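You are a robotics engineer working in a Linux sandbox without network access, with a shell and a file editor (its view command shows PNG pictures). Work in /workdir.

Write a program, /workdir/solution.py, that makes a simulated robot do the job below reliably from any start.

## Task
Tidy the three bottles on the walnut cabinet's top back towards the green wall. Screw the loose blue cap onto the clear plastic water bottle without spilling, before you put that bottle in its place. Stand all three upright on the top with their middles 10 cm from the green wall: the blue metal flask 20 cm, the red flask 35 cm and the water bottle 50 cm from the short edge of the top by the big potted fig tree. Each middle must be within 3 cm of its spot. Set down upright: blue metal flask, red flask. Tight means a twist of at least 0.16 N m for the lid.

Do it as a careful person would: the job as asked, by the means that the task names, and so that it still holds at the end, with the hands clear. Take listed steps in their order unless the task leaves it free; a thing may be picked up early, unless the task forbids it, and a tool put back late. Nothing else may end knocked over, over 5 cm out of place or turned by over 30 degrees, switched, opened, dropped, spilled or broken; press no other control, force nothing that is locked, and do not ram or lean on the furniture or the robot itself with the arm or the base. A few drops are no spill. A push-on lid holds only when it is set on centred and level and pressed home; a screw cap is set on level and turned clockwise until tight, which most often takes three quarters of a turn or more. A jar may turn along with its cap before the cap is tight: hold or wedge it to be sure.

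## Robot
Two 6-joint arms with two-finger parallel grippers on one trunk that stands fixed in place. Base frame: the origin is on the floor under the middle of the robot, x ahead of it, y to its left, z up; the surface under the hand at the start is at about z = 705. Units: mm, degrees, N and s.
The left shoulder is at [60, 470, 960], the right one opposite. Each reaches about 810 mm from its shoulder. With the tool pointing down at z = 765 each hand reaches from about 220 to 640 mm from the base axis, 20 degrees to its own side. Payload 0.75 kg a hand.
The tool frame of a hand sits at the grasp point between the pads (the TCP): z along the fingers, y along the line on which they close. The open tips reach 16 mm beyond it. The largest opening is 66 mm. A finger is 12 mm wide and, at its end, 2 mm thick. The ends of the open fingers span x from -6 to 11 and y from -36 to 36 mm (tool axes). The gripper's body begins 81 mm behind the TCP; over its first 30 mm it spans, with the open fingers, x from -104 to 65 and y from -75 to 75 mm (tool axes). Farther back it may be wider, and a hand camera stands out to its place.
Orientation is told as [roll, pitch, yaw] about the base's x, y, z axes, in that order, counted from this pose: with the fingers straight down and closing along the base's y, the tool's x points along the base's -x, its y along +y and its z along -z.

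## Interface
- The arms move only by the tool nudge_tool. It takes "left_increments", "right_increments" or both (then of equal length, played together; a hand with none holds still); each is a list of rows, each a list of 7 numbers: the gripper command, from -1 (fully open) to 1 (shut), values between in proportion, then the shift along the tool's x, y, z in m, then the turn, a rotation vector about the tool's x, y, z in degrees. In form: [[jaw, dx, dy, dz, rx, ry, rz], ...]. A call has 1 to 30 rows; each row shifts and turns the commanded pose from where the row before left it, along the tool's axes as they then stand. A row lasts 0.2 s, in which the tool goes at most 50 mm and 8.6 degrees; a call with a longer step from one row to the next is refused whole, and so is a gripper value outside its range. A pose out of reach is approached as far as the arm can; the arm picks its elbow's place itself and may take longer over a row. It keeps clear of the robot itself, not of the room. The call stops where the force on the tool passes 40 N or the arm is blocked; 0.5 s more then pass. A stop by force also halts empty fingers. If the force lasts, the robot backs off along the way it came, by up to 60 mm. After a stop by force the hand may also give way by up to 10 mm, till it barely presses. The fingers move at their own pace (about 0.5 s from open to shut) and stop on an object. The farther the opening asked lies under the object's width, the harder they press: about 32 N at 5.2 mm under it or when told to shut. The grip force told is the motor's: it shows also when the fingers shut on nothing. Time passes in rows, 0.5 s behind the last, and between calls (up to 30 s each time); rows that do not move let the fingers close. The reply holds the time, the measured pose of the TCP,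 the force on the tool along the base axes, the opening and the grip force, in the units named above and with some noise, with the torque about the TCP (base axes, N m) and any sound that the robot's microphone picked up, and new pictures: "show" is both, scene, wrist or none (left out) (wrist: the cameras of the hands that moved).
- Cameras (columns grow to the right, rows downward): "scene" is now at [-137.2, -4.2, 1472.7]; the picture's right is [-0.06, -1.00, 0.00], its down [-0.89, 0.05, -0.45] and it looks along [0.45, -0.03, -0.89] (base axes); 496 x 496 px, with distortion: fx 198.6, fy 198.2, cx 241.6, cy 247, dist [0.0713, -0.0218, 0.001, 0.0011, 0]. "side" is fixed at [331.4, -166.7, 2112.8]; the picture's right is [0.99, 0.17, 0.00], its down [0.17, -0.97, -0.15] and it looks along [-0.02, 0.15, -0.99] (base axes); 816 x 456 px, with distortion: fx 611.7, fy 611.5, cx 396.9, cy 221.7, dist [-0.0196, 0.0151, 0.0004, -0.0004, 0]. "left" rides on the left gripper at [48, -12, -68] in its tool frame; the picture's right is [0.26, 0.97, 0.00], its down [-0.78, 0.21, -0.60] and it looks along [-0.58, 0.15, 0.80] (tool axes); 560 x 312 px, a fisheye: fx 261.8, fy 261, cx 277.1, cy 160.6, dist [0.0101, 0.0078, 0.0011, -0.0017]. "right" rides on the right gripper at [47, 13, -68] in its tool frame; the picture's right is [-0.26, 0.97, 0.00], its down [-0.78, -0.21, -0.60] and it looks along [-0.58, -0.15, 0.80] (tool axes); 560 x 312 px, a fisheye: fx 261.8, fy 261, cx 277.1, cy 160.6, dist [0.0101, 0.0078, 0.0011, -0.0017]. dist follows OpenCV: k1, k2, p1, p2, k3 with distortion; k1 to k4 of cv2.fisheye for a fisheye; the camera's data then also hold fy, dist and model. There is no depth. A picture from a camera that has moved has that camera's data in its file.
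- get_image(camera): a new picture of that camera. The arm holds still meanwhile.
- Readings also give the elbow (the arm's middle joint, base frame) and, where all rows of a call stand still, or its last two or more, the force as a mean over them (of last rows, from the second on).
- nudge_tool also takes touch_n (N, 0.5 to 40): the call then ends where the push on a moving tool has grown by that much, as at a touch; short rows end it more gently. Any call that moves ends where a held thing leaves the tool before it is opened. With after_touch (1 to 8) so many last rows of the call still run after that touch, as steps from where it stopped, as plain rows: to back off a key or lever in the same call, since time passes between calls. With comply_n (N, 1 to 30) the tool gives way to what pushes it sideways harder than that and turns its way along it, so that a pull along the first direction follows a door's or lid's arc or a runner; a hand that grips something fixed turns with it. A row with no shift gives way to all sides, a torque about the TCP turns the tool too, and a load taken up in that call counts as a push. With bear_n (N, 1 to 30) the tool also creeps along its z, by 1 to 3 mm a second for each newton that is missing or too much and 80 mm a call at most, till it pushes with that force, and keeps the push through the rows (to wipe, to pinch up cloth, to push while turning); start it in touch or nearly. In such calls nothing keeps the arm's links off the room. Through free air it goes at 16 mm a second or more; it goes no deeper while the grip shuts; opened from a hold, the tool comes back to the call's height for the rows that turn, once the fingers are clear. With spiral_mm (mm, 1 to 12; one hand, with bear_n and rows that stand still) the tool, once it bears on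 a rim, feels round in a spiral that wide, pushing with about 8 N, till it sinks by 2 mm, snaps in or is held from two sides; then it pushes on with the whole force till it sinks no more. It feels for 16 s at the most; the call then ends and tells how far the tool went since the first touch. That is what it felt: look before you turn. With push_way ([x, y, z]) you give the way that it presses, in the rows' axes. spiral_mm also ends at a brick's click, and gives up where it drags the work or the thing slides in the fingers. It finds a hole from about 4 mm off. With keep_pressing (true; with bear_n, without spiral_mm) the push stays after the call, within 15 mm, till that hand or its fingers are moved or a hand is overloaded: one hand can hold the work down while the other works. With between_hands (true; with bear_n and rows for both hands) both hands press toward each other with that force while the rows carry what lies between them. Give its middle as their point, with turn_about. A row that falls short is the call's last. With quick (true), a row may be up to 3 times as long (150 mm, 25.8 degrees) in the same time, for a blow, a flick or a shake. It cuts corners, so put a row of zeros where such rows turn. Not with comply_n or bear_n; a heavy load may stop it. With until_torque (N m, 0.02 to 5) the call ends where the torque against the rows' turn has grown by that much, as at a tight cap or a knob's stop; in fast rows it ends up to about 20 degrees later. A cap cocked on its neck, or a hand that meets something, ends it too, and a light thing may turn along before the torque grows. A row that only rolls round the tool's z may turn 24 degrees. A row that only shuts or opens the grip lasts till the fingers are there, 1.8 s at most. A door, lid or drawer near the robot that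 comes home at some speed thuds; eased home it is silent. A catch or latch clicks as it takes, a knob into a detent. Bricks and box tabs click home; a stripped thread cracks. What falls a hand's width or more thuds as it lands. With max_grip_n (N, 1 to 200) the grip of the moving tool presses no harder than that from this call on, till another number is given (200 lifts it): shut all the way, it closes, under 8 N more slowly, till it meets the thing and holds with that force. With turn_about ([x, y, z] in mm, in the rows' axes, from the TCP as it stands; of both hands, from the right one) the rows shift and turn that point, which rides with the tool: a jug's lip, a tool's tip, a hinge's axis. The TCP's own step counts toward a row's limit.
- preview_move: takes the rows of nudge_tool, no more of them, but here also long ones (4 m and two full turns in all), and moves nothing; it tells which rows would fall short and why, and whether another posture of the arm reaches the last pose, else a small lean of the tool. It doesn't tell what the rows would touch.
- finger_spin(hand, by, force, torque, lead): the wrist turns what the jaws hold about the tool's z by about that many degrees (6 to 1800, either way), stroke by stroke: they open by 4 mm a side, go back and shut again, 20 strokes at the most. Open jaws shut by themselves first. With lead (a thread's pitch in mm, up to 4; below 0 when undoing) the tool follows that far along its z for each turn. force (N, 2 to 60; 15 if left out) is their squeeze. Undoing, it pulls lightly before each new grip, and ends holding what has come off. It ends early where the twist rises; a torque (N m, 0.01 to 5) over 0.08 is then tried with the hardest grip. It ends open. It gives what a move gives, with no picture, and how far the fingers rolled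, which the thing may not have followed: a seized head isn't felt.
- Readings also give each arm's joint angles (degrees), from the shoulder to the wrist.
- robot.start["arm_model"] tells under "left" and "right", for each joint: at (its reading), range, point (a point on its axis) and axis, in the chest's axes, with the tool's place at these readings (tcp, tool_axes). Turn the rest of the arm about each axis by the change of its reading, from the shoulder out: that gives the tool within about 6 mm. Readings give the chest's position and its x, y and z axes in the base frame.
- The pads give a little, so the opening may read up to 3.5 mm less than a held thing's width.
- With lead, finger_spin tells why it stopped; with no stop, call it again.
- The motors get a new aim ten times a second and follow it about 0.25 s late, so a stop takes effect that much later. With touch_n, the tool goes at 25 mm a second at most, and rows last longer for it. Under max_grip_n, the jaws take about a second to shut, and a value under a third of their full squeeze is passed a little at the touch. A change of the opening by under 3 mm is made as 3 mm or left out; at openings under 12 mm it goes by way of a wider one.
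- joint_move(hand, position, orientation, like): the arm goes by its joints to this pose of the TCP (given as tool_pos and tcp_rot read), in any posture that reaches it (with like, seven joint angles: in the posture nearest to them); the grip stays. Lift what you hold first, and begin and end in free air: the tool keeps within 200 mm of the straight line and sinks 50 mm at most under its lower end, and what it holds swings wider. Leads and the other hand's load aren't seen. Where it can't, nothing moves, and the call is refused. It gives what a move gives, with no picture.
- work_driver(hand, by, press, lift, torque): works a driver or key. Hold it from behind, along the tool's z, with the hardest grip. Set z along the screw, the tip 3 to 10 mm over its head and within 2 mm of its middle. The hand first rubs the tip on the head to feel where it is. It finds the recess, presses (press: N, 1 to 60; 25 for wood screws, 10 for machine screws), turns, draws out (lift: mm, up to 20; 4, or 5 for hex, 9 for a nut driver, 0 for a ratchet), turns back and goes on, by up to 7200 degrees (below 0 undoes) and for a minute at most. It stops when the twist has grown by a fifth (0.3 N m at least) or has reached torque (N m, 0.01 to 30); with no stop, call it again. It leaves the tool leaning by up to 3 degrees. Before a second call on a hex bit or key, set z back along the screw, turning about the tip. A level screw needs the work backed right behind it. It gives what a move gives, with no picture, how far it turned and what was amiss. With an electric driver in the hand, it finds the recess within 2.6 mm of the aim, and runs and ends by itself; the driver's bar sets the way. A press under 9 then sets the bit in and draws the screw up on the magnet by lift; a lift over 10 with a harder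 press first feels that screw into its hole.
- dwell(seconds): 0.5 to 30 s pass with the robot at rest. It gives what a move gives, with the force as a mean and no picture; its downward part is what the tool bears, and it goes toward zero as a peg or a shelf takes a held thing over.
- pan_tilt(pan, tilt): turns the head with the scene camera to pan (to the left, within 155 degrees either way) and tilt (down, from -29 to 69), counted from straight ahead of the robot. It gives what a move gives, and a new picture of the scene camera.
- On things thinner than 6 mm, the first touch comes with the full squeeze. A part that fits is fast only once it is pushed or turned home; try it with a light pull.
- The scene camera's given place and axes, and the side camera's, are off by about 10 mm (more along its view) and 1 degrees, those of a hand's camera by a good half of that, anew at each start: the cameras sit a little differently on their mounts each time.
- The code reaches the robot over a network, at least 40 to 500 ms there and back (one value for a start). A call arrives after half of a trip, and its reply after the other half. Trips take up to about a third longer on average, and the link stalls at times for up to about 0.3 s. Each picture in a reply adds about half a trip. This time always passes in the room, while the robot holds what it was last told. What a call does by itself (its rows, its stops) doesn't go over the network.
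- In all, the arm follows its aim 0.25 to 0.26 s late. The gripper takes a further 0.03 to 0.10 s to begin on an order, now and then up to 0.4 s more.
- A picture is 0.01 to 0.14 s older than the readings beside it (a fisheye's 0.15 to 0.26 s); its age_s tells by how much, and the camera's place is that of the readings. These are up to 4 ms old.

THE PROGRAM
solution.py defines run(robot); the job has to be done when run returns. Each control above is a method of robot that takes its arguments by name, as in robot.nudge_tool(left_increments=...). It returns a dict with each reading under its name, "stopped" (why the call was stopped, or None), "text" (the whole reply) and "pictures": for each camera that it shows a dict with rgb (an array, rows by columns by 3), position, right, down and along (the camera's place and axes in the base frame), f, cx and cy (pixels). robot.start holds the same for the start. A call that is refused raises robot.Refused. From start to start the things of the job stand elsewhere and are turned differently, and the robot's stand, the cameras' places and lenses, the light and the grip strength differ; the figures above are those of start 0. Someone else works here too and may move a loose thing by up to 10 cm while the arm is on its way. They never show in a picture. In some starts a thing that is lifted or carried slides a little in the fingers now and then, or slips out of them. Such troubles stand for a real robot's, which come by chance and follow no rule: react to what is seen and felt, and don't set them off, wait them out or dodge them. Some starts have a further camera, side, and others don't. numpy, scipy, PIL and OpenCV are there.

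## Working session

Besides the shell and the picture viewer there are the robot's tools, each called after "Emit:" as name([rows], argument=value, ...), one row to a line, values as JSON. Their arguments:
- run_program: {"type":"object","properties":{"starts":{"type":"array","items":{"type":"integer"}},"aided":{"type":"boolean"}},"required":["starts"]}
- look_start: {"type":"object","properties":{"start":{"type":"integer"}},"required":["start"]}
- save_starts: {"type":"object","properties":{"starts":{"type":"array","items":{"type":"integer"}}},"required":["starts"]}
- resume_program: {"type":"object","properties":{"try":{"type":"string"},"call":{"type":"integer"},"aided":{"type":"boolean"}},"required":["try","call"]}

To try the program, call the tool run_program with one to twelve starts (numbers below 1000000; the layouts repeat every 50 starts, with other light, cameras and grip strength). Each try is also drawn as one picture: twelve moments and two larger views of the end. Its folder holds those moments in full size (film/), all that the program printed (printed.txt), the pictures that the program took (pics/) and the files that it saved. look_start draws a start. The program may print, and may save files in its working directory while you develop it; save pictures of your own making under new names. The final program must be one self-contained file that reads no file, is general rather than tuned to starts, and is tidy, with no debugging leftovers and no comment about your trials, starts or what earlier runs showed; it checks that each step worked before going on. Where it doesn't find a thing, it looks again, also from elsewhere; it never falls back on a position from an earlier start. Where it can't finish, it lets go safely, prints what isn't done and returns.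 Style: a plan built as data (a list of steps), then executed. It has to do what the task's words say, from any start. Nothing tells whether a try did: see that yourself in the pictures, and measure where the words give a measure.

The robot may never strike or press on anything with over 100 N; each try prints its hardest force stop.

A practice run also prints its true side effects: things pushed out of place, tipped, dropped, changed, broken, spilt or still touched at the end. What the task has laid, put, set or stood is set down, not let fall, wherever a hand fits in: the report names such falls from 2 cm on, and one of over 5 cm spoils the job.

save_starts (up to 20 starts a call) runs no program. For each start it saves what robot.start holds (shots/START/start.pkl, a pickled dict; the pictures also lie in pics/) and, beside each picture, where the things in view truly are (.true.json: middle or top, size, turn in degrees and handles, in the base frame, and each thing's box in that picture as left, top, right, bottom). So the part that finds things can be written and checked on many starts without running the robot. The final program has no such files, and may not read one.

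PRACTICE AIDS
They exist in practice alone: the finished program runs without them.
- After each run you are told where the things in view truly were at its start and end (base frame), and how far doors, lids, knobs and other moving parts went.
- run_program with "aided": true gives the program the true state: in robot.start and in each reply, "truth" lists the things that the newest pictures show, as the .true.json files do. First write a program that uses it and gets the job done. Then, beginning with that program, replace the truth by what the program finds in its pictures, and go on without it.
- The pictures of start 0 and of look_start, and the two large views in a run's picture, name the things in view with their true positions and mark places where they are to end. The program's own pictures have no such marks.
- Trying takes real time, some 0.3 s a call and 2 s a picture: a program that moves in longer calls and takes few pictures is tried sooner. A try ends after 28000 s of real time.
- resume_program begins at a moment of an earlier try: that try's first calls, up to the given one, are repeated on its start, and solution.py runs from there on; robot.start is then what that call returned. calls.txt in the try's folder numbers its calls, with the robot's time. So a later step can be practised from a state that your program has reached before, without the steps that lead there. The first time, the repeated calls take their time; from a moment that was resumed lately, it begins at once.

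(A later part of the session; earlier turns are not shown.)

```bash
cd /workdir; cat src/10_head.py src/20_geom.py src/30_space.py src/40_cam.py
```

```text
"""Cap the water bottle and stand it and the two flasks in a row by the green wall.

Lengths are in mm and angles in degrees, in the robot's base frame.
"""
from dataclasses import dataclass, field, replace
from itertools import product

import cv2
import numpy as np
from scipy import ndimage
from scipy.spatial.distance import cdist
from scipy.spatial.transform import Rotation

TABLE_Z = 705.0
TABLE_DEPTH = 380.0
FROM_WALL = 100.0
FROM_EDGE = {"blue flask": 200.0, "red flask": 350.0, "water bottle": 500.0}
BLUE, RED, BOTTLE, CAP = "blue flask", "red flask", "water bottle", "cap"
FLASKS = (BLUE, RED)
RADIUS = {BLUE: 33.0, RED: 33.0, BOTTLE: 32.0, CAP: 16.0}
HEIGHT = {BLUE: 221.0, RED: 221.0, BOTTLE: 218.0, CAP: 13.0}
PLATE_FRONT, PLATE_TOP = 190.0, 833.0      # the robot's own base plate
UP = np.array([0.0, 0.0, 1.0])


class Trouble(Exception):
    """A step did not work."""


# ---------------------------------------------------------------- geometry

def unit(v):
    v = np.asarray(v, float)
    return v / (np.linalg.norm(v, axis=-1, keepdims=True) + 1e-12)


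def turn(vector):
    """Rotation matrix of a rotation vector."""
    return cv2.Rodrigues(np.radians(np.asarray(vector, float)))[0]


def turn_vector(matrix):
    return Rotation.from_matrix(matrix).as_rotvec(degrees=True)


def about(axis, angle):
    """Rotation matrices about the y (1) or z (2) axis, for an array of angles."""
    angle = np.radians(angle)
    i, j = (axis + 1) % 3, (axis + 2) % 3
    matrix = np.zeros(np.shape(angle) + (3, 3))
    matrix[..., axis, axis] = 1
    matrix[..., i, i] = matrix[..., j, j] = np.cos(angle)
    matrix[..., j, i], matrix[..., i, j] = np.sin(angle), -np.sin(angle)
    return matrix


def aim(heading, pitch, roll=0.0):
    """Tool axes with the fingers along a heading, pitched down; at roll 0 the camera is underneath."""
    return about(2, heading) @ about(1, 90.0 + np.asarray(pitch)) @ about(2, roll)


def level(heading):
    return about(2, heading)[..., 0]


def bearing(v):
    return np.degrees(np.arctan2(v[..., 1], v[..., 0]))


def at(xy, z):
    xy = np.asarray(xy, float)[..., :2]
    return np.concatenate([xy, np.broadcast_to(z, xy.shape[:-1])[..., None]], -1)


def apart(a, b):
    return np.linalg.norm(np.asarray(a)[..., :2] - np.asarray(b)[..., :2], axis=-1)


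def wrap(angle):
    return (np.asarray(angle) + 180.0) % 360.0 - 180.0


def evenly(points, lengths):
    """Evenly spaced points, at most 1 apart, on a path whose stretches have the given lengths."""
    run = np.r_[0, np.cumsum(lengths + 1e-6)]
    marks = np.linspace(0, run[-1], int(run[-1]) + 2)
    return np.stack([np.interp(marks, run, column) for column in points.T], 1)


def fit(residuals, x, plain, scale=1.0, rounds=12):
    """Gauss-Newton fit. The first `plain` residuals count in full, outliers among the rest hardly."""
    x = np.array(x, float)
    for _ in range(rounds):
        r = residuals(x)
        jacobian = np.stack([(residuals(x + step) - r) / 1e-3 for step in 1e-3 * np.eye(len(x))], 1)
        width = max(scale, 1.5 * np.median(np.abs(r[plain:]))) if len(r) > plain else scale
        weight = 1 / (1 + (r / width) ** 2)
        weight[:plain] = 1
        normal = jacobian.T @ (jacobian * weight[:, None])
        step = np.linalg.solve(normal, jacobian.T @ (weight * r))
        x -= step
        if np.abs(step).max() < 0.005:
            break
    return x, residuals(x)[plain:], np.linalg.inv(normal)


class Links:
    """Kinematics of one arm: waist, shoulder, elbow and a roll-pitch-roll wrist."""

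    JOINTS = [0, 1, 3, 4, 5, 6]

    def __init__(self, start, side):
        model = start["arm_model"][side]
        points = np.array(model["point"])[self.JOINTS] + start["chest position"]
        tcp = np.array(model["tcp"]) + start["chest position"]
        self.limits = np.array(model["range"], float)[self.JOINTS]
        self.sense = np.sign(model["axis"][0][2])
        self.shoulder = points[1]
        upper = points[2] - points[1]
        self.upper = np.linalg.norm(upper)
        self.fore = np.linalg.norm(points[4] - points[2])
        self.hand = np.linalg.norm(tcp - points[4])
        self.crank = np.degrees(np.arccos(upper[2] / self.upper))
        outward = upper @ level(self.sense * model["at"][0])
        self.crank = np.copysign(self.crank, outward) - model["at"][1]

    def joints(self, q):
        """Elbow, wrist, TCP and tool axes for joint angles (any number of sets)."""
        q = np.moveaxis(np.asarray(q, float), -1, 0)
        waist = about(2, self.sense * q[0])
        elbow = self.shoulder + self.upper * (waist @ about(1, q[1] + self.crank))[..., 2]
        forearm = waist @ about(1, q[1] + q[2])
        wrist = elbow + self.fore * forearm[..., 2]
        axes = forearm @ about(2, self.sense * q[3]) @ about(1, q[4]) @ about(2, self.sense * q[5])
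        return elbow, wrist, wrist + self.hand * axes[..., 2], axes

    def pose(self, q):
        return self.joints(q)[2:]

    def solve(self, tcp, axes, bend):
        """Joint angles for tool poses, with the wrist bent down (1) or up (-1); nan out of reach."""
        reach = tcp - self.hand * axes[..., 2] - self.shoulder
        span = np.linalg.norm(reach, axis=-1)
        slope = np.degrees(np.arccos(reach[..., 2] / span))
        with np.errstate(invalid="ignore"):
            rise, fall = (np.degrees(np.arccos((a * a + span * span - b * b) / (2 * a * span)))
                          for a, b in ((self.upper, self.fore), (self.fore, self.upper)))
        m = np.swapaxes(about(2, bearing(reach)) @ about(1, slope + fall), -1, -2) @ axes
        angles = [self.sense * bearing(reach), slope - rise - self.crank, rise + fall + self.crank,
                  self.sense * bearing(bend * m[..., 2]),
                  bend * np.degrees(np.arccos(np.clip(m[..., 2, 2], -1, 1))),
                  self.sense * bearing(bend * m[..., 2, :] * [-1, 1, 0])]
        return np.stack(np.broadcast_arrays(*angles), -1)

    def within(self, q, margin=6.0):
        """Whether joint angles keep clear of the stops, of a stretched elbow and of a straight wrist."""
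        inside = ((q > self.limits[:, 0] + margin) & (q < self.limits[:, 1] - margin)).all(-1)
        return inside & (q[..., 2] > self.crank + 40 + margin) & (np.abs(q[..., 4]) > 2 * margin)


# ---------------------------------------------------------------- free space

def block(x, y, z, counts):
    grid = np.meshgrid(*(np.linspace(*span, n) for span, n in zip((x, y, z), counts)))
    return np.stack(grid, -1).reshape(-1, 3)


HAND_BODY = np.vstack([block((-32, 30), (-75, 75), (-125, -81), (3, 7, 2)),
                       block((45, 65), (-28, 28), (-110, -55), (2, 3, 3)),
                       block((-104, -50), (-25, 25), (-135, -81), (3, 3, 2))])


def finger_hull(opening):
    sections = [(16, -2, 9, 3), (-5, -9, 13, 12), (-28, -17, 18, 20), (-55, -26, 24, 31)]
    return np.array([(x, side * (opening / 2 + y), z) for z, back, front, thick in sections
                     for x in (back, front) for y in (0, thick) for side in (-1, 1)])


def arm_hull(links, q, opening):
    """Balls (middles and radii) that stand for the hand and the forearm."""
    elbow, wrist, tcp, axes = links.joints(q)
    hand = np.vstack([HAND_BODY, finger_hull(opening)])
    spine = [wrist + share * (tcp - wrist) for share in (0.0, 0.15, 0.3)]
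    spine += [wrist + share * (elbow - wrist) for share in np.linspace(0.125, 1, 8)]
    middles = np.concatenate([tcp[..., None, :] + hand @ np.swapaxes(axes, -1, -2), np.stack(spine, -2)], -2)
    return middles, np.r_[np.zeros(len(hand)), np.full(3, 42.0), np.full(8, 36.0)]


@dataclass
class Room:
    """The corner where the wall meets the top's short edge, and where the things stand."""
    corner: np.ndarray
    yaw: float = 0.0
    things: dict = field(default_factory=dict)
    hand: tuple = ()        # the balls of a hand that is planned to be there

    def place(self, from_wall, from_edge):
        return (self.corner - from_wall * level(self.yaw) - from_edge * level(self.yaw + 90))[..., :2]

    def from_wall(self, points):
        return (self.corner[:2] - np.asarray(points)[..., :2]) @ level(self.yaw)[:2]

    def from_edge(self, points):
        return (self.corner[:2] - np.asarray(points)[..., :2]) @ level(self.yaw + 90)[:2]

    def goal(self, name):
        return self.place(FROM_WALL, FROM_EDGE[name])

    def foot(self, xy):
        return at(xy, self.corner[2])

    def having(self, name, xy):
        return replace(self, things={**self.things, name: np.asarray(xy, float)[:2]})

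    def spots(self, step):
        """A grid of places on the top."""
        from_wall, from_edge = np.meshgrid(np.arange(60, TABLE_DEPTH - 50, step), np.arange(70, 760, step))
        return self.place(from_wall.reshape(-1, 1), from_edge.reshape(-1, 1))

    def clearance(self, middles, radii, but=()):
        """Least gap between sets of balls and the wall, the robot's plate and the things."""
        x, z = middles[..., 0], middles[..., 2]
        gaps = [self.from_wall(middles), np.hypot(np.maximum(x - PLATE_FRONT, 0), np.maximum(z - PLATE_TOP, 0))]
        for name, xy in self.things.items():
            if name not in but:
                out, over = apart(middles, xy) - RADIUS[name], z - TABLE_Z - HEIGHT[name]
                gaps.append(np.hypot(np.maximum(out, 0), np.maximum(over, 0)) + np.minimum(np.maximum(out, over), 0))
        return (np.min(gaps, 0) - radii).min(-1)

    def elbow_room(self, name, xy):
        """Least gap that a thing standing at xy has to the other things, the wall and the front edge."""
        gaps = [self.from_wall(xy), TABLE_DEPTH - self.from_wall(xy), np.asarray(xy)[..., 0] - PLATE_FRONT]
        gaps += [apart(xy, place) - RADIUS[other] for other, place in self.things.items() if other != name]
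        return np.min(gaps, 0) - RADIUS[name]


# ---------------------------------------------------------------- pictures

def sample(image, pixels):
    """Image values at pixel positions; nan outside the picture."""
    flat = np.asarray(pixels, np.float32).reshape(-1, 2)
    planes = image.reshape(*image.shape[:2], -1)
    values = [ndimage.map_coordinates(planes[..., k], flat.T[::-1], order=1, cval=np.nan)
              for k in range(planes.shape[2])]
    return np.stack(values, -1).reshape(np.shape(pixels)[:-1] + image.shape[2:])


class View:
    """A picture with its lens and with the place (eye, axes) from which it was taken."""

    def __init__(self, picture):
        self.eye = np.array(picture["position"], float)
        axes = np.column_stack([picture["right"], picture["down"], picture["along"]])
        self.axes = Rotation.from_matrix(axes).as_matrix()
        self.focal = np.array([picture["f"], picture.get("fy", picture["f"])], float)
        self.centre = np.array([picture["cx"], picture["cy"]], float)
        self.dist = np.array(picture.get("dist", np.zeros(5)), float)
        self.fisheye = picture.get("model") == "fisheye"
        self.image = cv2.GaussianBlur(np.asarray(picture["rgb"], np.float32), (0, 0), 0.7)
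        self.free = np.ones(self.image.shape[:2], bool)
        soft = cv2.GaussianBlur(self.image, (0, 0), 0.5) + 4
        self.light = light = soft.mean(-1)
        green, blue = np.log(soft[..., 1] / soft[..., 0]), np.log(soft[..., 2] / soft[..., 1])
        self.blueness = blue
        self.wall = (green > 0.7) & (blue < 0.1) & (blue > -0.4) & (light > 22)
        self.wood = (green < 0.2) & (green > -0.5) & (blue < -0.11) & (light > 15) & (light < 130)
        self.floor = (np.abs(green) < 0.25) & (blue > -0.08) & (light > 85)
        usual = np.median(light[self.wood | self.wall]) if (self.wood | self.wall).any() else 60.0
        self.colours = {BLUE: (green > 0.25) & (blue > 0.13) & (blue < 0.45) & (light > 0.35 * usual),
                        RED: green < -0.55,
                        CAP: (green > 0.3) & (blue > 0.42),
                        "ring": (green > 0.15) & (blue > 0.17),
                        "clear": (np.abs(green - 0.08) < 0.25) & (np.abs(blue - 0.08) < 0.19) & (light > 1.05 * usual),
                        "black": (light < 0.45 * usual) | (light < 0.8 * usual) & (green > -0.1) & (np.abs(blue) < 0.16)}

    def placed(self, eye, axes):
        other = object.__new__(View)
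        other.__dict__.update(self.__dict__, eye=eye, axes=axes)
        return other

    def nudged(self, change):
        return self.placed(self.eye + change[:3], turn(change[3:6]) @ self.axes)

    def pixels(self, v):
        """Pixels of directions given in the camera's own axes."""
        k = self.dist
        if self.fisheye:
            r = np.hypot(v[..., 0], v[..., 1]) + 1e-9
            t = np.minimum(np.arctan2(r, v[..., 2]), 1.5)
            bent = t * np.polyval([k[3], k[2], k[1], k[0], 1], t * t)
            return v[..., :2] * (bent / r)[..., None] * self.focal + self.centre
        x, y = np.moveaxis(np.clip(v[..., :2] / np.maximum(v[..., 2:], 1e-6), -1.5, 1.5), -1, 0)
        r2 = x * x + y * y
        gain = np.polyval([k[4], k[1], k[0], 1], r2)
        bent = [x * gain + 2 * k[2] * x * y + k[3] * (r2 + 2 * x * x),
                y * gain + 2 * k[3] * x * y + k[2] * (r2 + 2 * y * y)]
        return np.stack(bent, -1) * self.focal + self.centre

    def project(self, points):
        return self.pixels((np.asarray(points, float) - self.eye) @ self.axes)

    def directions(self, pixels):
        """Unit directions of pixels, in the camera's own axes."""
        m = (np.asarray(pixels, float) - self.centre) / self.focal
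        if self.fisheye:
            t = bent = np.linalg.norm(m, axis=-1, keepdims=True) + 1e-9
            for _ in range(8):
                t = bent / np.polyval([*self.dist[3::-1], 1], t * t)
            return np.concatenate([m * np.sin(t) / bent, np.cos(t)], -1)
        v = np.concatenate([m, np.ones(m.shape[:-1] + (1,))], -1)
        for _ in range(12):
            v[..., :2] += m - (self.pixels(v) - self.centre) / self.focal
        return unit(v)

    def on_plane(self, pixels, z):
        rays = self.directions(pixels) @ self.axes.T
        return self.eye + rays * ((z - self.eye[2]) / rays[..., 2:])

    def shows(self, pixels):
        """Whether pixels lie in the picture and are not covered by the robot."""
        return sample(self.free.astype(np.float32), pixels) > 0.99

    def cover(self, corners, margin):
        """Mark a polygon in space as covered by the robot."""
        rim = np.linspace(corners, np.roll(corners, -1, 0), 12, axis=1).reshape(-1, 3)
        polygon = [np.round(self.project(rim)).astype(np.int32)]
        mask = cv2.fillPoly(np.zeros(self.free.shape, np.uint8), polygon, 1)
        self.free = self.free & (cv2.polylines(mask, polygon, True, 1, 2 * margin) == 0)

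    def cover_balls(self, middles, radii):
        """Mark balls in space as covered by the robot."""
        mask = np.zeros(self.free.shape, np.uint8)
        local = (middles - self.eye) @ self.axes
        for (column, row), radius, (_, _, depth) in zip(self.pixels(local), radii, local):
            if depth > 50:
                cv2.circle(mask, (int(column), int(row)), int(self.focal[0] * (radius + 16) / depth), 1, -1)
        self.free = self.free & (mask == 0)

    def snap(self, pixels, normals, reach, blue=False):
        """The strongest step of colour (or fall of blueness) along each normal, and its strength."""
        steps = np.arange(-reach - 1, reach + 1.01, 0.5)
        across = pixels[:, None] + steps[:, None] * normals[:, None]
        along = (normals[:, ::-1] * [1, -1])[:, None]
        profile = sample(self.image, np.stack([across + k * along for k in (-1, 0, 1)])).mean(0)
        change = profile[:, 2:] - profile[:, :-2]
        slope = change @ [0.5, 0.5, -1] if blue else np.linalg.norm(change, axis=-1)
        outside = np.isnan(slope).any(1)
        slope = np.nan_to_num(slope)
        best = np.clip(slope.argmax(1), 1, slope.shape[1] - 2)
        before, peak, after = (slope[np.arange(len(pixels)), best + k] for k in (-1, 0, 1))
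        shift = steps[best + 1] + np.clip((before - after) / np.minimum(before - 2 * peak + after, -1e-6), -2, 2) / 4
        return pixels + shift[:, None] * normals, np.where(outside | (np.abs(shift) > reach), 0, peak)

    def border(self, one, other):
        """Exact pixels on the border between two masks."""
        ramp = cv2.GaussianBlur(other.astype(np.float32) - one, (0, 0), 2.0)
        near = [cv2.blur(mask.astype(np.float32), (13, 13)) > 0.22 for mask in (one, other)]
        side = ramp > 0
        crossing = (side[:-1, :-1] != side[1:, :-1]) | (side[:-1, :-1] != side[:-1, 1:])
        rows, columns = np.nonzero(crossing & (near[0] & near[1] & self.free)[:-1, :-1])
        down, right = np.gradient(ramp)
        normals = unit(np.stack([right[rows, columns], down[rows, columns]], -1))
        pixels, strength = self.snap(np.stack([columns, rows], -1) + 0.5, normals, 3)
        return pixels[strength > 3]
```

```bash
cd /workdir; cat src/45_lines.py src/47_things.py
```

```text
# ---------------------------------------------------------------- the room's edges and the fingers in pictures

# Three straight edges of a finger in the tool's axes, from its inner face outwards.
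FINGER_EDGES = np.array([[[7.5, 0.25, 16.33], [-1.46, 0.02, 15.72]],
                         [[-1.46, 0.02, 15.72], [-23.44, 6.01, -47.95]],
                         [[8.77, 1.27, 15.05], [17.76, 19.3, -27.95]]])
FINGER_OUTLINE = np.array([[8.8, 1.3, 15], [7.5, 0, 16.5], [-1.5, 0, 16], [-31, 8, -70], [-20, 45, -100],
                           [34, 45, -70], [30, 30, -45], [17.8, 19.3, -28]])


def room_borders(view):
    """Directions to the wall's foot, the top's short edge and the wall's upright end."""
    pairs = (view.wood, view.wall), (view.wood, view.floor), (view.wall, ~view.wall)
    return [view.directions(view.border(*pair)) for pair in pairs]


def room_planes(eye, room):
    """Normals of the planes through the eye and each of the room's three edges."""
    edges = np.array([level(room.yaw + 90), level(room.yaw), UP])
    return unit(np.cross((room.corner - eye)[..., None, :], edges))


def straight_part(directions, normal, tolerance):
    """Both ends of the best straight run of directions that lies close to a plane, or None."""
    directions = directions[np.abs(directions @ normal) < np.radians(tolerance)]
    if len(directions) < 30:
        return None
    first, second = np.random.default_rng(0).choice(directions, (2, 300))
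    normals = unit(np.cross(first, second))
    normals = normals[np.abs(normals @ normal) > np.cos(np.radians(1.5 * tolerance))]
    support = np.abs(normals @ directions.T) < 0.003
    if not len(normals) or support.sum(1).max() < 30:
        return None
    run = directions[support[support.sum(1).argmax()]]
    middle, along, _ = np.linalg.svd(run, full_matrices=False)[2]
    middle *= np.sign(middle @ run[0])
    return unit([middle + end * along for end in np.percentile(run @ along / (run @ middle), [8, 92])])


def commonest(values, width):
    """The middle of the densest band of values."""
    near = np.abs(values[:, None] - values) < width
    return np.median(values[near[near.sum(1).argmax()]])


def rough_room(view):
    """The room's corner from one picture, trusting the camera's given place; None if it does not show."""
    foot, edge = (view.on_plane(view.border(view.wood, other), TABLE_Z) for other in (view.wall, view.floor))
    foot = foot[(foot[:, 0] > 350) & (foot[:, 0] < 900) & (np.abs(foot[:, 1]) < 500)]
    if len(foot) < 30:
        return None
    wall = commonest(foot[:, 0], 15)
    edge = edge[(edge[:, 0] < wall) & (edge[:, 0] > wall - 300) & (edge[:, 1] > foot[:, 1].max() - 120)]
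    return Room(np.array([wall, commonest(edge[:, 1], 10), TABLE_Z])) if len(edge) >= 15 else None


def fit_mount(view, opening):
    """Fit a hand camera's place in the tool's axes to the fingers' outlines against the wall.

    Gives the corrected view and its covariance, or None if the fingers do not show well.
    """
    if view.wall.mean() < 0.2:
        return None
    wall = view.wall & (view.light > 0.55 * np.median(view.light[view.wall]))
    pixels = view.border(wall, ~wall)
    edges = np.concatenate([FINGER_EDGES * [1, side, 1] + [0, side * opening / 2, 0] for side in (-1, 1)])
    marks = np.concatenate([np.linspace(a, a + unit(b - a) * min(35, np.linalg.norm(b - a)), 10) for a, b in edges])
    blank = np.ones(wall.shape, np.uint8)
    columns, rows = np.clip(np.round(pixels).astype(int), 0, np.array(wall.shape[::-1]) - 1).T
    blank[rows, columns] = 0
    distance = np.minimum(cv2.distanceTransform(blank, cv2.DIST_L2, 3), 12)
    shifts = block(*[(-18, 18)] * 3, [25] * 3)
    cost = np.nan_to_num(sample(distance, view.project(marks - shifts[:, None])), nan=12).mean(1)
    change = np.r_[shifts[cost.argmin()], 0, 0, 0]
    directions, focal = view.directions(pixels), view.focal[0]
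    for tolerance in (6, 3, 1.5):
        guess = view.nudged(change)
        owned = []
        for a, b in unit(edges - guess.eye) @ guess.axes:
            normal = unit(np.cross(a, b))
            along = np.arctan2(directions @ np.cross(normal, a), directions @ a)
            on_edge = (along > 0.012) & (along < np.arccos(a @ b) - 0.012)
            owned.append(directions[on_edge & (np.abs(directions @ normal) * focal < tolerance)])

        def residuals(x):
            moved = view.nudged(x)
            normals = unit(np.cross(*np.swapaxes(edges - moved.eye, 0, 1))) @ moved.axes
            return np.concatenate([x[:3] / 8, x[3:] / 0.3] + [own @ n * focal / 2 for own, n in zip(owned, normals)])

        change, errors, covariance = fit(residuals, change, 6, 0.3)
    if min(len(owned[k]) for k in (1, 2, 4, 5)) < 40 or np.median(np.abs(errors)) > 0.25:
        return None
    return view.nudged(change), covariance


# ---------------------------------------------------------------- the things in pictures

RING, CAPPED = "neck ring", "cap on the bottle"
RING_HEIGHT = 199.0
CAP_HEIGHT_WHEN_TIGHT = 203.5       # of the cap's lower rim above the bottle's foot

# Parts of each thing's outline: (kind, colour, radius and height, and for a side a second such pair).
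SHAPES = {name: [("side", name, 33, 90, 33, 215), ("far", "black", 33, 221), ("near", "black", 33, 221)]
          for name in FLASKS}
SHAPES[BOTTLE] = [("side", "clear", 32, 15, 32, 125), ("side", "clear", 30, 135, 15, 185), ("near", "clear", 32, 3)]
SHAPES[CAP] = [("far", CAP, 15.7, 12.6), ("near", CAP, 15.9, 0.3)]
SHAPES[RING] = [("flank", "ring", 16.2, RING_HEIGHT + 2), ("near", "ring", 15.5, RING_HEIGHT - 1)]
SHAPES[CAPPED] = [("far", CAP, 15.7, CAP_HEIGHT_WHEN_TIGHT + 12.6), ("near", "ring", 16, RING_HEIGHT - 2)]
ARCS = {"near": (0, 70), "flank": (75, 105), "far": (105, 180)}     # degrees round from the eye's side


def outline(part, feet, eye, grow=0.0, count=16):
    """Points on a part of the outline of things standing at `feet`, as seen from the eye."""
    kind, _, *sizes = part
    radii, heights = np.linspace(sizes[:2], sizes[-2:], count).T
    if kind == "side":
        angles = np.degrees(np.arccos(np.minimum(radii / apart(eye, feet)[..., None], 0.98)))
    else:
        angles = np.linspace(*ARCS[kind], count)
    headings = np.radians(bearing(eye - feet)[..., None] + angles * (-1) ** np.arange(count))
    outward = np.stack([np.cos(headings), np.sin(headings), np.zeros_like(headings)], -1)
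    return feet[..., None, :] + (radii + grow)[:, None] * outward + heights[:, None] * UP


def likeness(view, shape, feet, band):
    """How well things at `feet` match a picture: their colour just inside the outline and not outside."""
    total = 0.0
    for part in SHAPES[shape]:
        own = view.colours[part[1]].astype(np.float32)
        against = view.wood | view.wall | (part[0] == "side") & (view.colours[RED] | view.colours[BLUE])
        against &= ~view.colours[part[1]]
        inside = sample((own - 0.5 * against) * view.free, view.project(outline(part, feet, view.eye, -band)))
        outside = sample(own * view.free, view.project(outline(part, feet, view.eye, band)))
        weight = 0.5 if part[1] == "black" else 1.0
        total = total + weight * (np.nan_to_num(inside) - np.nan_to_num(outside)).mean(-1)
    return total / 2


def best_place(views, shape, feet, band):
    scores = sum(likeness(view, shape, feet, band) for view in views)
    return feet[scores.argmax()], scores.max()


def around(foot, reach, step):
    return foot + block((-reach, reach), (-reach, reach), (0, 0), (int(2 * reach / step) + 1,) * 2 + (1,))


def search(views, name, room):
    """The place on the top where a thing most likely stands, roughly, and its likeness there."""
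    feet = block((15, TABLE_DEPTH), (15, 850), (0, 0), (54, 120, 1))
    feet = room.corner - feet @ about(2, room.yaw).T
    foot, _ = best_place(views, name, feet[feet[:, 0] > PLATE_FRONT], 8)
    return best_place(views, name, around(foot, 12, 1.5), 6)


def edges_near(view, shape, foot, span):
    """Points of an outline (from its foot), the edges seen within `span` pixels of them, and their normals."""
    found = []
    for part in SHAPES[shape]:
        rim, wider = (outline(part, foot, view.eye, grow, 40) for grow in (0, 0.1))
        pixels = view.project(rim)
        along = UP if part[0] == "side" else np.cross(UP, wider - rim)
        normals = unit(view.project(rim + 0.1 * unit(along)) - pixels)[:, ::-1] * [1, -1]
        normals *= np.sign(np.sum(normals * (view.project(wider) - pixels), 1))[:, None]
        edges, strength = view.snap(pixels, normals, span, blue=part[1] in (CAP, "ring"))
        keep = view.shows(pixels) & (strength > 2.5)
        found.append((rim[keep] - foot, edges[keep], normals[keep]))
    return [np.vstack(column) for column in zip(*found)]


def measure(views, shape, foot, reach=14.0, free_height=3.0):
    """The exact foot of a thing that stands near `foot`, from its edges in close pictures; or None."""
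    guesses, scores = zip(*(best_place([view], shape, around(foot, reach, 1.0), 1.2 if shape == RING else 2.5)
                            for view in views))
    for span in (5, 3, 2):
        seen = [edges_near(view, shape, guess, span) for view, guess in zip(views, guesses)]
        if min(len(points) for points, _, _ in seen) < 20:
            return None

        def residuals(x):
            misses = [np.sum((view.project(x + points) - edges) * normals, 1) / 1.5
                      for view, (points, edges, normals) in zip(views, seen)]
            return np.concatenate([(x - foot) / [30, 30, free_height], *misses])

        exact, errors, covariance = fit(residuals, np.mean(guesses, 0), 3, 0.5)
        guesses = [exact] * len(views)
    fitting = np.abs(errors) < 0.8
    print('DEV measure', shape, np.round(scores, 2).tolist(), fitting.sum(), len(fitting), np.sqrt(np.diag(covariance)).round(2).tolist(), end='; ')
    return exact if min(scores) > 0.12 and fitting.sum() >= 20 and fitting.mean() > 0.55 else None


def from_the_side(view, foot):
    """The bottle's foot, from the blue ring round its neck as seen from beside it; or None."""
    rows, columns = np.nonzero(view.colours["ring"] & view.free)
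    rays = view.directions(np.stack([columns, rows], -1)) @ view.axes.T
    ahead, distance = bearing(foot - view.eye), apart(foot, view.eye)
    headings = wrap(bearing(rays) - ahead)
    rise = view.eye[2] - foot[2] + (distance - 8) * rays[:, 2] / np.linalg.norm(rays[:, :2], axis=1)
    near = (np.abs(np.radians(headings)) * distance < 40) & (np.abs(rise - RING_HEIGHT) < 22)
    if near.sum() < 200:
        return None
    mask, blueness = np.zeros(view.free.shape, bool), view.blueness[rows, columns]
    mask[rows, columns] = near & (blueness > 0.5 * np.percentile(blueness[near], 85))
    patch = ndimage.label(ndimage.binary_opening(mask, np.ones((5, 5))))[0][rows, columns]
    if not patch.any():
        return None
    first, last = np.percentile(headings[patch == np.bincount(patch[patch > 0]).argmax()], [0.5, 99.5])
    width = 2 * distance * np.sin(np.radians(last - first) / 2)
    print('DEV side', patch.astype(bool).sum(), round(width, 1), round(np.median(rise[patch > 0])), end='; ')
    return at(view.eye + distance * level(ahead + (first + last) / 2), foot[2]) if 22 < width < 40 else None
```

```bash
cd /workdir; cat src/50_arm.py src/55_cal.py src/70_job.py
```

```text
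# ---------------------------------------------------------------- one arm

class Arm:
    """Moves one arm by its true joint angles, making up for reading errors, friction and load."""

    FULL_OPENING = 66.0
    STIFFNESS = np.array([0.75, 4.6, 4.0, 0.18, 0.65, 0.18])        # N m per degree
    DROOP = np.array([0, 0.9, 0.3, 0, 0.05, 0])                     # of a joint beyond its command
    FRICTION = np.array([0.2, 1.0, 0.4, 0.15, 0.2, 0.2])
    CLOSE_ENOUGH = np.array([0.04, 0.05, 0.06, 0.15, 0.12, 0.3])

    def __init__(self, robot, side):
        self.robot, self.side = robot, side
        self.links = Links(robot.start, side)
        self.offsets = np.zeros(6)          # true joint angles less the read ones
        self.mount = None                   # the camera's eye and axes in the tool's axes
        self.load = 0.0                     # weight in the hand, N
        self.hold = None                    # what it has picked up
        self.jaw = -1.0
        # How far a joint's command leads the joint while it turns down (first row) or up (second row).
        self.lead = np.array([-self.FRICTION, self.FRICTION]) - self.DROOP
        self.note(robot.start)
        self.command = self.likely_command()

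    def note(self, reply):
        self.reply = reply
        axes = Rotation.from_euler("xyz", self.reading("tcp_rot"), degrees=True).as_matrix() * [-1, 1, -1]
        self.read_pose = self.reading("tool_pos"), axes
        coarse = self.reading("joint angles")[Links.JOINTS]
        fine = self.links.solve(*self.read_pose, np.copysign(1, coarse[4]))
        self.read_q = fine if np.abs(fine - coarse).max() < 0.6 else coarse

    def likely_command(self):
        """The commanded pose under which the arm would rest where it is read to be."""
        return self.links.pose(self.read_q - self.DROOP + self.sag(self.read_q))

    def reading(self, name):
        return np.array(self.reply[f"{self.side}_{name}"], float)

    @property
    def q(self):
        return self.read_q + self.offsets

    @property
    def tcp(self):
        return self.links.pose(self.q)[0]

    @property
    def axes(self):
        return self.links.pose(self.q)[1]

    @property
    def opening(self):
        return float(self.reading("opening"))

    @property
    def shut(self):
        return self.jaw > 0.9

    @property
    def held_foot(self):
        return self.tcp + self.axes @ self.hold.foot

    def hull(self):
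        return arm_hull(self.links, self.q, self.opening)

    def camera(self):
        """True eye and axes of the hand camera."""
        return self.tcp + self.axes @ self.mount[0], self.axes @ self.mount[1]

    def send(self, rows, **options):
        """Play rows of nudge_tool and keep track of the commanded pose."""
        for first in range(0, len(rows), 30):
            part = [[self.jaw, *map(float, row)] for row in rows[first:first + 30]]
            self.note(self.robot.nudge_tool(**{f"{self.side}_increments": part}, **options))
            if self.reply["stopped"] or "out of reach" in self.reply["text"]:
                self.command = self.likely_command()
                raise Trouble(f"the {self.side} arm was stopped: {self.reply['stopped'] or 'out of reach'}")
            for row in rows[first:first + 30]:
                tcp, axes = self.command
                self.command = tcp + axes @ row[:3] * 1000, axes @ turn(row[3:])

    def rows_to(self, commands):
        """Rows that take the commanded pose through the given joint commands."""
        rows, (tcp, axes) = [], self.command
        for next_tcp, next_axes in zip(*self.links.pose(commands)):
            spin = turn_vector(axes.T @ next_axes)
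            count = int(max(np.linalg.norm(next_tcp - tcp) / 48, np.linalg.norm(spin) / 8.4)) + 1
            for k in range(count):
                shift = (axes @ turn(spin * k / count)).T @ (next_tcp - tcp) / count
                rows.append(np.r_[shift / 1000, spin / count])
            tcp, axes = next_tcp, next_axes
        return rows

    def levers(self, q):
        """Each joint's lever for an upward force at the TCP, in m."""
        rise = self.links.pose(q[..., None, :] + 0.01 * np.eye(6))[0][..., 2] - self.links.pose(q)[0][..., 2:]
        return rise / 1000 / np.radians(0.01)

    def sag(self, q):
        """How far the joints' commands have to lead to bear the load."""
        return self.load * self.levers(q) / self.STIFFNESS

    def softness(self):
        """How far the hand gives way to an upward force, in mm per N."""
        return 1000 * np.sum(np.radians(self.levers(self.q) ** 2 / self.STIFFNESS))

    def follow(self, path, step=40.0, trust=20.0):
        """Go through true joint angles, at most `step` mm a row, and come to rest without strain.

        A miss of up to `trust` mm is put down to friction and is allowed for from then on.
        """
        path = np.vstack([self.q, path])
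        still = np.abs(path - path[0]).max(0) < self.CLOSE_ENOUGH
        path[:, still] = path[0, still]
        fine = np.linspace(path[:-1], path[1:], 8, endpoint=False, axis=1).reshape(-1, 6)
        fine = np.vstack([fine, path[-1]])
        tcp, axes = self.links.pose(fine)
        spins = np.linalg.norm(turn_vector(np.swapaxes(axes[:-1], 1, 2) @ axes[1:]), axis=1)
        effort = np.max([np.linalg.norm(np.diff(tcp, axis=0), axis=1) / step, spins / min(7.5, step / 2),
                         np.abs(np.diff(fine, axis=0)).max(1) / 10], 0)
        points = evenly(fine, effort)
        way = np.sign(np.diff(points, axis=0))
        way = np.vstack([way[:1], way, way[-1:], np.zeros(6)])
        points = np.vstack([points, points[-1], points[-1]])
        leads = self.lead.mean(0) + way * np.diff(self.lead, axis=0) / 2
        self.send(self.rows_to(points - self.offsets + leads + self.sag(points)))
        if np.linalg.norm(self.tcp - tcp[-1]) < trust:
            short = np.clip(path[-1] - self.q, -1, 1)
            for joint in np.nonzero(way[-2])[0]:
                self.lead[int(way[-2, joint] > 0), joint] += 0.7 * short[joint]

    def reach(self, tcp, axes):
        q = self.links.solve(np.asarray(tcp, float), axes, np.sign(self.q[4]))
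        if np.isnan(q).any():
            raise Trouble(f"a pose is out of the {self.side} arm's reach")
        return q

    def line(self, tcp, axes):
        """Joint angles along a straight way from the present pose."""
        shares = np.linspace(0, 1, int(np.linalg.norm(tcp - self.tcp) / 15) + 2)[1:]
        spin = turn_vector(axes @ self.axes.T)
        return self.reach(self.tcp + shares[:, None] * (tcp - self.tcp),
                          np.array([turn(share * spin) @ self.axes for share in shares]))

    def glide(self, tcp, axes, step=15.0, within=None):
        """Go straight to a pose; with `within`, correct until the TCP is that near."""
        for _ in range(6 if within else 1):
            self.follow(self.line(tcp, axes), step)
            if within and np.linalg.norm(self.tcp - tcp) < within:
                break

    def descend(self, tcp, axes, step, give):
        """Go straight down in steps; False if the hand stays more than `give` above a step, tried twice."""
        start = self.tcp
        for point in np.linspace(start, tcp, int(np.linalg.norm(tcp - start) / step) + 2)[1:]:
            lead = self.lead.copy()
            for _ in range(2):
                self.follow(self.line(point, axes), step / 2)
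                print('DEV   down', point, self.tcp - point, self.reading('force'))
                if self.tcp[2] - point[2] < give:
                    break
            else:
                self.lead = lead
                return False
        return True

    def twist(self, angle, pivot, pitch):
        """Roll the hand about a point in its axes, following a thread; gives the twist that it then bears, N m."""
        count = int(abs(angle) / 5.01) + 1
        spin = np.array([0, 0, angle / count])
        shift = pivot - turn(spin) @ pivot + pitch * spin / 360
        self.send([np.r_[shift / 1000, spin]] * count + [np.zeros(6)])
        lag = turn_vector(self.read_pose[1].T @ self.command[1])[2]
        print('DEV twist q6 %.1f lag %.2f Mz %.2f Fz %.1f' % (self.q[5], lag, self.reading("moment")[2], self.reading("force")[2]), self.tcp + self.axes @ pivot)
        return (lag * self.STIFFNESS[5] - self.reading("moment") @ self.axes[:, 2]) / 2

    def relax(self):
        """Stop straining against whatever the hand touches."""
        self.follow(self.q)

    def grip(self, opening, **options):
        """Open to a width, or shut with 0."""
        self.jaw = float(1 - 2 * opening / self.FULL_OPENING)
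        self.send([np.zeros(6)] * 4, **options)

    def picture(self):
        """A new picture of the hand camera, placed in the tool's axes as the robot tells it."""
        self.send([np.zeros(6)], show="wrist")
        view, (tcp, axes) = View(self.reply["pictures"][self.side]), self.read_pose
        return view.placed(axes.T @ (view.eye - tcp), axes.T @ view.axes)

    def cover_fingers(self, view):
        """Mark the fingers and the lens's dark corners in a picture placed in the tool's axes."""
        for side in (-1, 1):
            view.cover((FINGER_OUTLINE + [0, self.opening / 2, 0]) * [1, side, 1], 3)
        rows, columns = np.indices(view.free.shape)
        view.free = view.free & (np.hypot(columns - view.centre[0], rows - view.centre[1]) < 1.08 * view.focal[0])
        return view

    def view(self):
        """A new picture of the hand camera, at its true place in the room."""
        return self.cover_fingers(self.picture().placed(*self.mount)).placed(*self.camera())


# ---------------------------------------------------------------- calibration

# Poses (TCP; heading, pitch, roll) that show the room's edges over a wide range of joint angles.
SIGHTING_POSES = {
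    "left": [((240, 370, 1090), (-40, 70, -30)), ((430, 310, 1120), (-50, 60, -90)),
             ((270, 200, 1060), (-30, 40, -30)), ((370, 60, 1060), (20, 60, 60)),
             ((390, 240, 1080), (70, 40, 60)), ((380, 220, 1040), (110, 90, 90)),
             ((280, 370, 1100), (20, 40, 90)), ((350, 350, 1020), (-10, 80, 80))],
    "right": [((350, -290, 1140), (100, 40, 50)), ((430, -260, 1060), (50, 80, -50)),
              ((230, 10, 1050), (90, 60, -20)), ((300, 40, 1140), (90, 50, 70)),
              ((310, 90, 1130), (60, 40, 90)), ((220, -30, 1070), (-20, 50, -80)),
              ((310, -190, 1050), (-60, 40, -90)), ((230, -270, 1050), (30, 40, -90))]}


def edge_errors(eye, axes, room, ends, lines):
    """Angles by which seen ends of the room's edges miss their planes, in tenths of a degree."""
    normals = room_planes(eye, room)[..., np.arange(len(lines)), lines, :]
    return 10 * np.degrees(np.einsum("nij,nej,ni->ne", axes, ends, normals)).ravel()


def calibrate(arms, sightings, covariances, room):
    """Fit the joints' reading errors, the camera mounts and the room's corner to the sightings.

    A sighting is (arm, read joint angles, room_borders). Gives the room and the edges that fit, per arm.
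    """
    spread = np.array([1.5, 1.5, 1.5, 3, 3, 3])
    whiten = [np.linalg.cholesky(np.linalg.inv(covariances[arm])).T / 2 for arm in arms]

    def room_of(x):
        return Room(room.corner + x[:3], x[3])

    def share(x, arm):
        return x[4 + 12 * arms.index(arm):][:12]

    def mount(x, arm):
        return arm.mount[0] + share(x, arm)[6:9], turn(share(x, arm)[9:]) @ arm.mount[1]

    def cameras(x, arm, read_q):
        tcp, axes = arm.links.pose(read_q + share(x, arm)[:6])
        return tcp + axes @ mount(x, arm)[0], axes @ mount(x, arm)[1]

    def residuals(x):
        priors = [x[:4] / [50, 50, 1.5, 0.2]]
        for arm, white in zip(arms, whiten):
            priors += [share(x, arm)[:6] / spread, white @ share(x, arm)[6:]]
        return np.concatenate(priors + [edge_errors(*cameras(x, arm, read_q), room_of(x), ends, lines)
                                        for arm, (read_q, ends, lines) in found.items()])

    x = np.zeros(28)
    for tolerance in (11, 3, 1):
        found = {}
        for arm, read_q, borders in sightings:
            eye, axes = cameras(x, arm, read_q)
            for line, normal in enumerate(room_planes(eye, room_of(x)) @ axes):
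                ends = straight_part(borders[line], normal, tolerance)
                if ends is not None:
                    found.setdefault(arm, []).append((read_q, ends, line))
        found = {arm: [np.array(column) for column in zip(*rows)] for arm, rows in found.items()}
        x, errors, _ = fit(residuals, x, 28, 1.5, 25)
    good = {arm: int((np.abs(edge_errors(*cameras(x, arm, read_q), room_of(x), ends, lines)) < 4).sum() // 2)
            for arm, (read_q, ends, lines) in found.items()}
    for arm in arms:
        arm.offsets, arm.mount = share(x, arm)[:6], mount(x, arm)
    return room_of(x), good


def place_by_edges(view, room):
    """The change of the head camera's given place that makes the room's edges fall where they are seen."""
    borders, change = room_borders(view), np.zeros(6)
    for tolerance in (5, 1.5):
        guess = view.nudged(change)
        parts = [straight_part(*pair, tolerance) for pair in zip(borders, room_planes(guess.eye, room) @ guess.axes)]
        lines = [line for line in range(3) if parts[line] is not None]
        if not lines:
            break

        def residuals(x):
            moved = view.nudged(x)
            eyes, axes = np.array([moved.eye] * len(lines)), np.array([moved.axes] * len(lines))
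            return np.r_[x[:3] / 10, x[3:], edge_errors(eyes, axes, room, np.array([parts[k] for k in lines]), lines)]

        change = fit(residuals, change, 6, 3.0)[0]
    return change


# ---------------------------------------------------------------- moving about and looking

REST_POSES = {"left": ((240, 430, 1090), (-60, 80, 0)), "right": ((240, -430, 1090), (60, 80, 0))}
LOOKOUTS = [("right", (300, -230, 1020), (20, 100, 0)), ("left", (300, 200, 1020), (-20, 100, 0)),
            ("right", (330, -60, 1020), (50, 95, 0)), ("left", (330, 30, 1020), (-50, 95, 0)),
            ("right", (330, -300, 1020), (-30, 100, 0))]


class Workplace:
    """Both arms and what is known about the room."""

    def __init__(self, robot):
        self.robot = robot
        self.left, self.right = self.arms = [Arm(robot, side) for side in ("left", "right")]
        self.room = None
        self.loose = [BLUE, RED, BOTTLE, CAP]       # what stands on the top by itself
        self.head = None        # correction of the head camera's given place
        self.doubted = {}       # where things stood when a glance seemed to show them moved

    def other(self, arm):
        return self.right if arm is self.left else self.left

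    def gap(self, arm, q, but=(), opening=None, room=None):
        """Least clearance of an arm at sets of joint angles, to the room and the other arm."""
        middles, radii = arm_hull(arm.links, q, opening or arm.opening)
        idle, idle_radii = (room or self.room).hand or self.other(arm).hull()
        to_idle = cdist(middles.reshape(-1, 3), idle) - np.maximum(idle_radii, 10)
        to_idle = (to_idle.min(1).reshape(middles.shape[:-1]) - radii).min(-1)
        return np.minimum((room or self.room).clearance(middles, radii, but), to_idle)

    def rest_q(self, arm):
        tcp, angles = REST_POSES[arm.side]
        return arm.links.solve(np.array(tcp, float), aim(*angles), 1)

    def travel(self, arm, goal):
        """Take an arm through free air to joint angles, by the shortest of some ways that keeps clear."""
        start, rest = arm.q, self.rest_q(arm)
        needed = min(25.0, *(self.gap(arm, np.array([start, goal])) - 4))
        raised = np.array([0, -1.0, 0, 0, 0, 0])
        detours = [[], [rest]]
        if start[4] * goal[4] < 0:      # the wrist bends over to its other side only in the arm's plane
            detours = [[np.array([waist, -15, 115, 0, np.copysign(14, q[4]), 0]) + arm.offsets for q in (start, goal)]
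                       for waist in (min(start, goal, key=lambda q: q[4])[0], rest[0])]
        for vias, lift in product(detours, (0, 6, 12, 20)):
            path = np.array([start, start + lift * raised, *vias, goal + lift * raised, goal])
            if self.gap(arm, np.linspace(path[:-1], path[1:], 16)).min() >= needed:
                arm.follow(path[1:], trust=0)
                if np.abs(arm.q - goal).max() > 8:
                    raise Trouble(f"the {arm.side} arm did not get where it was sent")
                return
        raise Trouble(f"there is no free way for the {arm.side} arm")

    def rest(self, arm):
        if np.abs(arm.q - self.rest_q(arm)).max() > 4:
            self.travel(arm, self.rest_q(arm))

    def head_view(self):
        view = View(self.robot.get_image(camera="scene")["pictures"]["scene"]).nudged(self.head)
        view.cover(block((-100, PLATE_FRONT), (-550, 550), (PLATE_TOP, PLATE_TOP), (2, 2, 1))[[0, 1, 3, 2]], 1)
        for arm in self.arms:
            view.cover_balls(*arm.hull())
        return view

    def find_room(self):
        """Draw the arms back and find the wall and the short edge with the head camera."""
        for arm in self.arms:
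            arm.grip(Arm.FULL_OPENING)
            arm.follow(self.rest_q(arm), trust=0)
        for pan, tilt in ((0, 48), (15, 55), (-10, 40)):
            view = View(self.robot.pan_tilt(pan=pan, tilt=tilt)["pictures"]["scene"])
            self.room = rough_room(view)
            if self.room:
                return view
        raise Trouble("the wall and the top's short edge were not found")

    def find_mount(self, arm):
        """Find where the hand camera sits, from the fingers in front of the wall."""
        inward = -1 if arm is self.left else 1
        for distance, heading, pitch in ((240, 30, 50), (210, 45, 40), (260, 20, 35)):
            tcp = at((self.room.corner[0] - distance, -inward * 150), 1100)
            self.travel(arm, arm.reach(tcp, aim(inward * heading, pitch)))
            fitted = fit_mount(arm.picture(), arm.opening)
            if fitted:
                arm.mount = fitted[0].eye, fitted[0].axes
                return fitted[1]
        raise Trouble(f"the {arm.side} fingers were not found in their camera")

    def calibrate(self):
        """Learn where the hands and the cameras truly are, relative to the wall and the top."""
        head_view = self.find_room()
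        sightings, covariances = [], {}
        for arm in self.arms:
            covariances[arm] = self.find_mount(arm)
            for tcp, angles in SIGHTING_POSES[arm.side]:
                q = arm.reach(tcp, aim(*angles))
                if self.gap(arm, q) > 25:
                    self.travel(arm, q)
                    sightings.append((arm, arm.read_q, room_borders(arm.view())))
            self.rest(arm)
        self.room, good = calibrate(self.arms, sightings, covariances, self.room)
        print('DEV', self.room.corner, self.room.yaw, good.values(), [a.offsets for a in self.arms])
        if min(good.get(arm, 0) for arm in self.arms) < 8:
            raise Trouble("the hand cameras did not see enough of the room's edges")
        self.head = place_by_edges(head_view, self.room)

    def survey(self):
        """With the arms at rest, find the things on the top; look from elsewhere for any that do not show."""
        for arm in self.arms:
            self.rest(arm)
        views, known = [self.head_view(), self.left.view(), self.right.view()], self.room.things
        lookouts = iter(LOOKOUTS)
        while True:
            found = {name: search(views, name, self.room) for name in self.loose}
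            print('DEV survey', {name: (foot[:2].round().tolist(), round(float(score), 2)) for name, (foot, score) in found.items()})
            missing = [name for name, (_, score) in found.items() if score < 0.4]
            self.room.things = {name: known[name] if name in known and apart(known[name], foot) < 12 else foot[:2]
                                for name, (foot, score) in found.items() if name not in missing}
            side, tcp, angles = next(lookouts, (None,) * 3)
            if not missing or not side:
                break
            arm = getattr(self, side)
            self.travel(arm, arm.reach(tcp, aim(*angles)))
            views.append(arm.view())
            self.rest(arm)
        if missing:
            raise Trouble(f"the {missing[0]} was not found")

    def glance(self, arm):
        """Make sure that nothing that stands free has been moved since the last survey."""
        views = [self.head_view(), arm.view()]
        for name, xy in self.room.things.items():
            if name == BOTTLE and self.left.shut:
                continue
            here = best_place(views, name, around(self.room.foot(xy), 12, 3), 6)[1]
            foot, there = best_place(views, name, around(self.room.foot(xy), 112, 4), 6)
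            print('DEV glance', name, round(here, 2), round(there, 2), round(apart(foot, xy)), end='; ')
            moved = here < -0.15 or (there > max(here, 0.2) + 0.25 and apart(foot, xy) > 18)
            if moved and not (name in self.doubted and apart(self.doubted[name], xy) < 12):
                self.doubted[name] = xy
                raise Trouble(f"the {name} is not where it was")

    def sight(self, arm, name, shape, foot):
        """The exact foot of a thing close in front of the hand."""
        exact = measure([arm.view()], shape, foot, 24)
        print('DEV sight #%d' % len(self.robot.log), name, exact)
        if exact is None:
            raise Trouble(f"the {name} is not in front of the {arm.side} hand")
        self.room.things[name] = exact[:2]
        return exact
```

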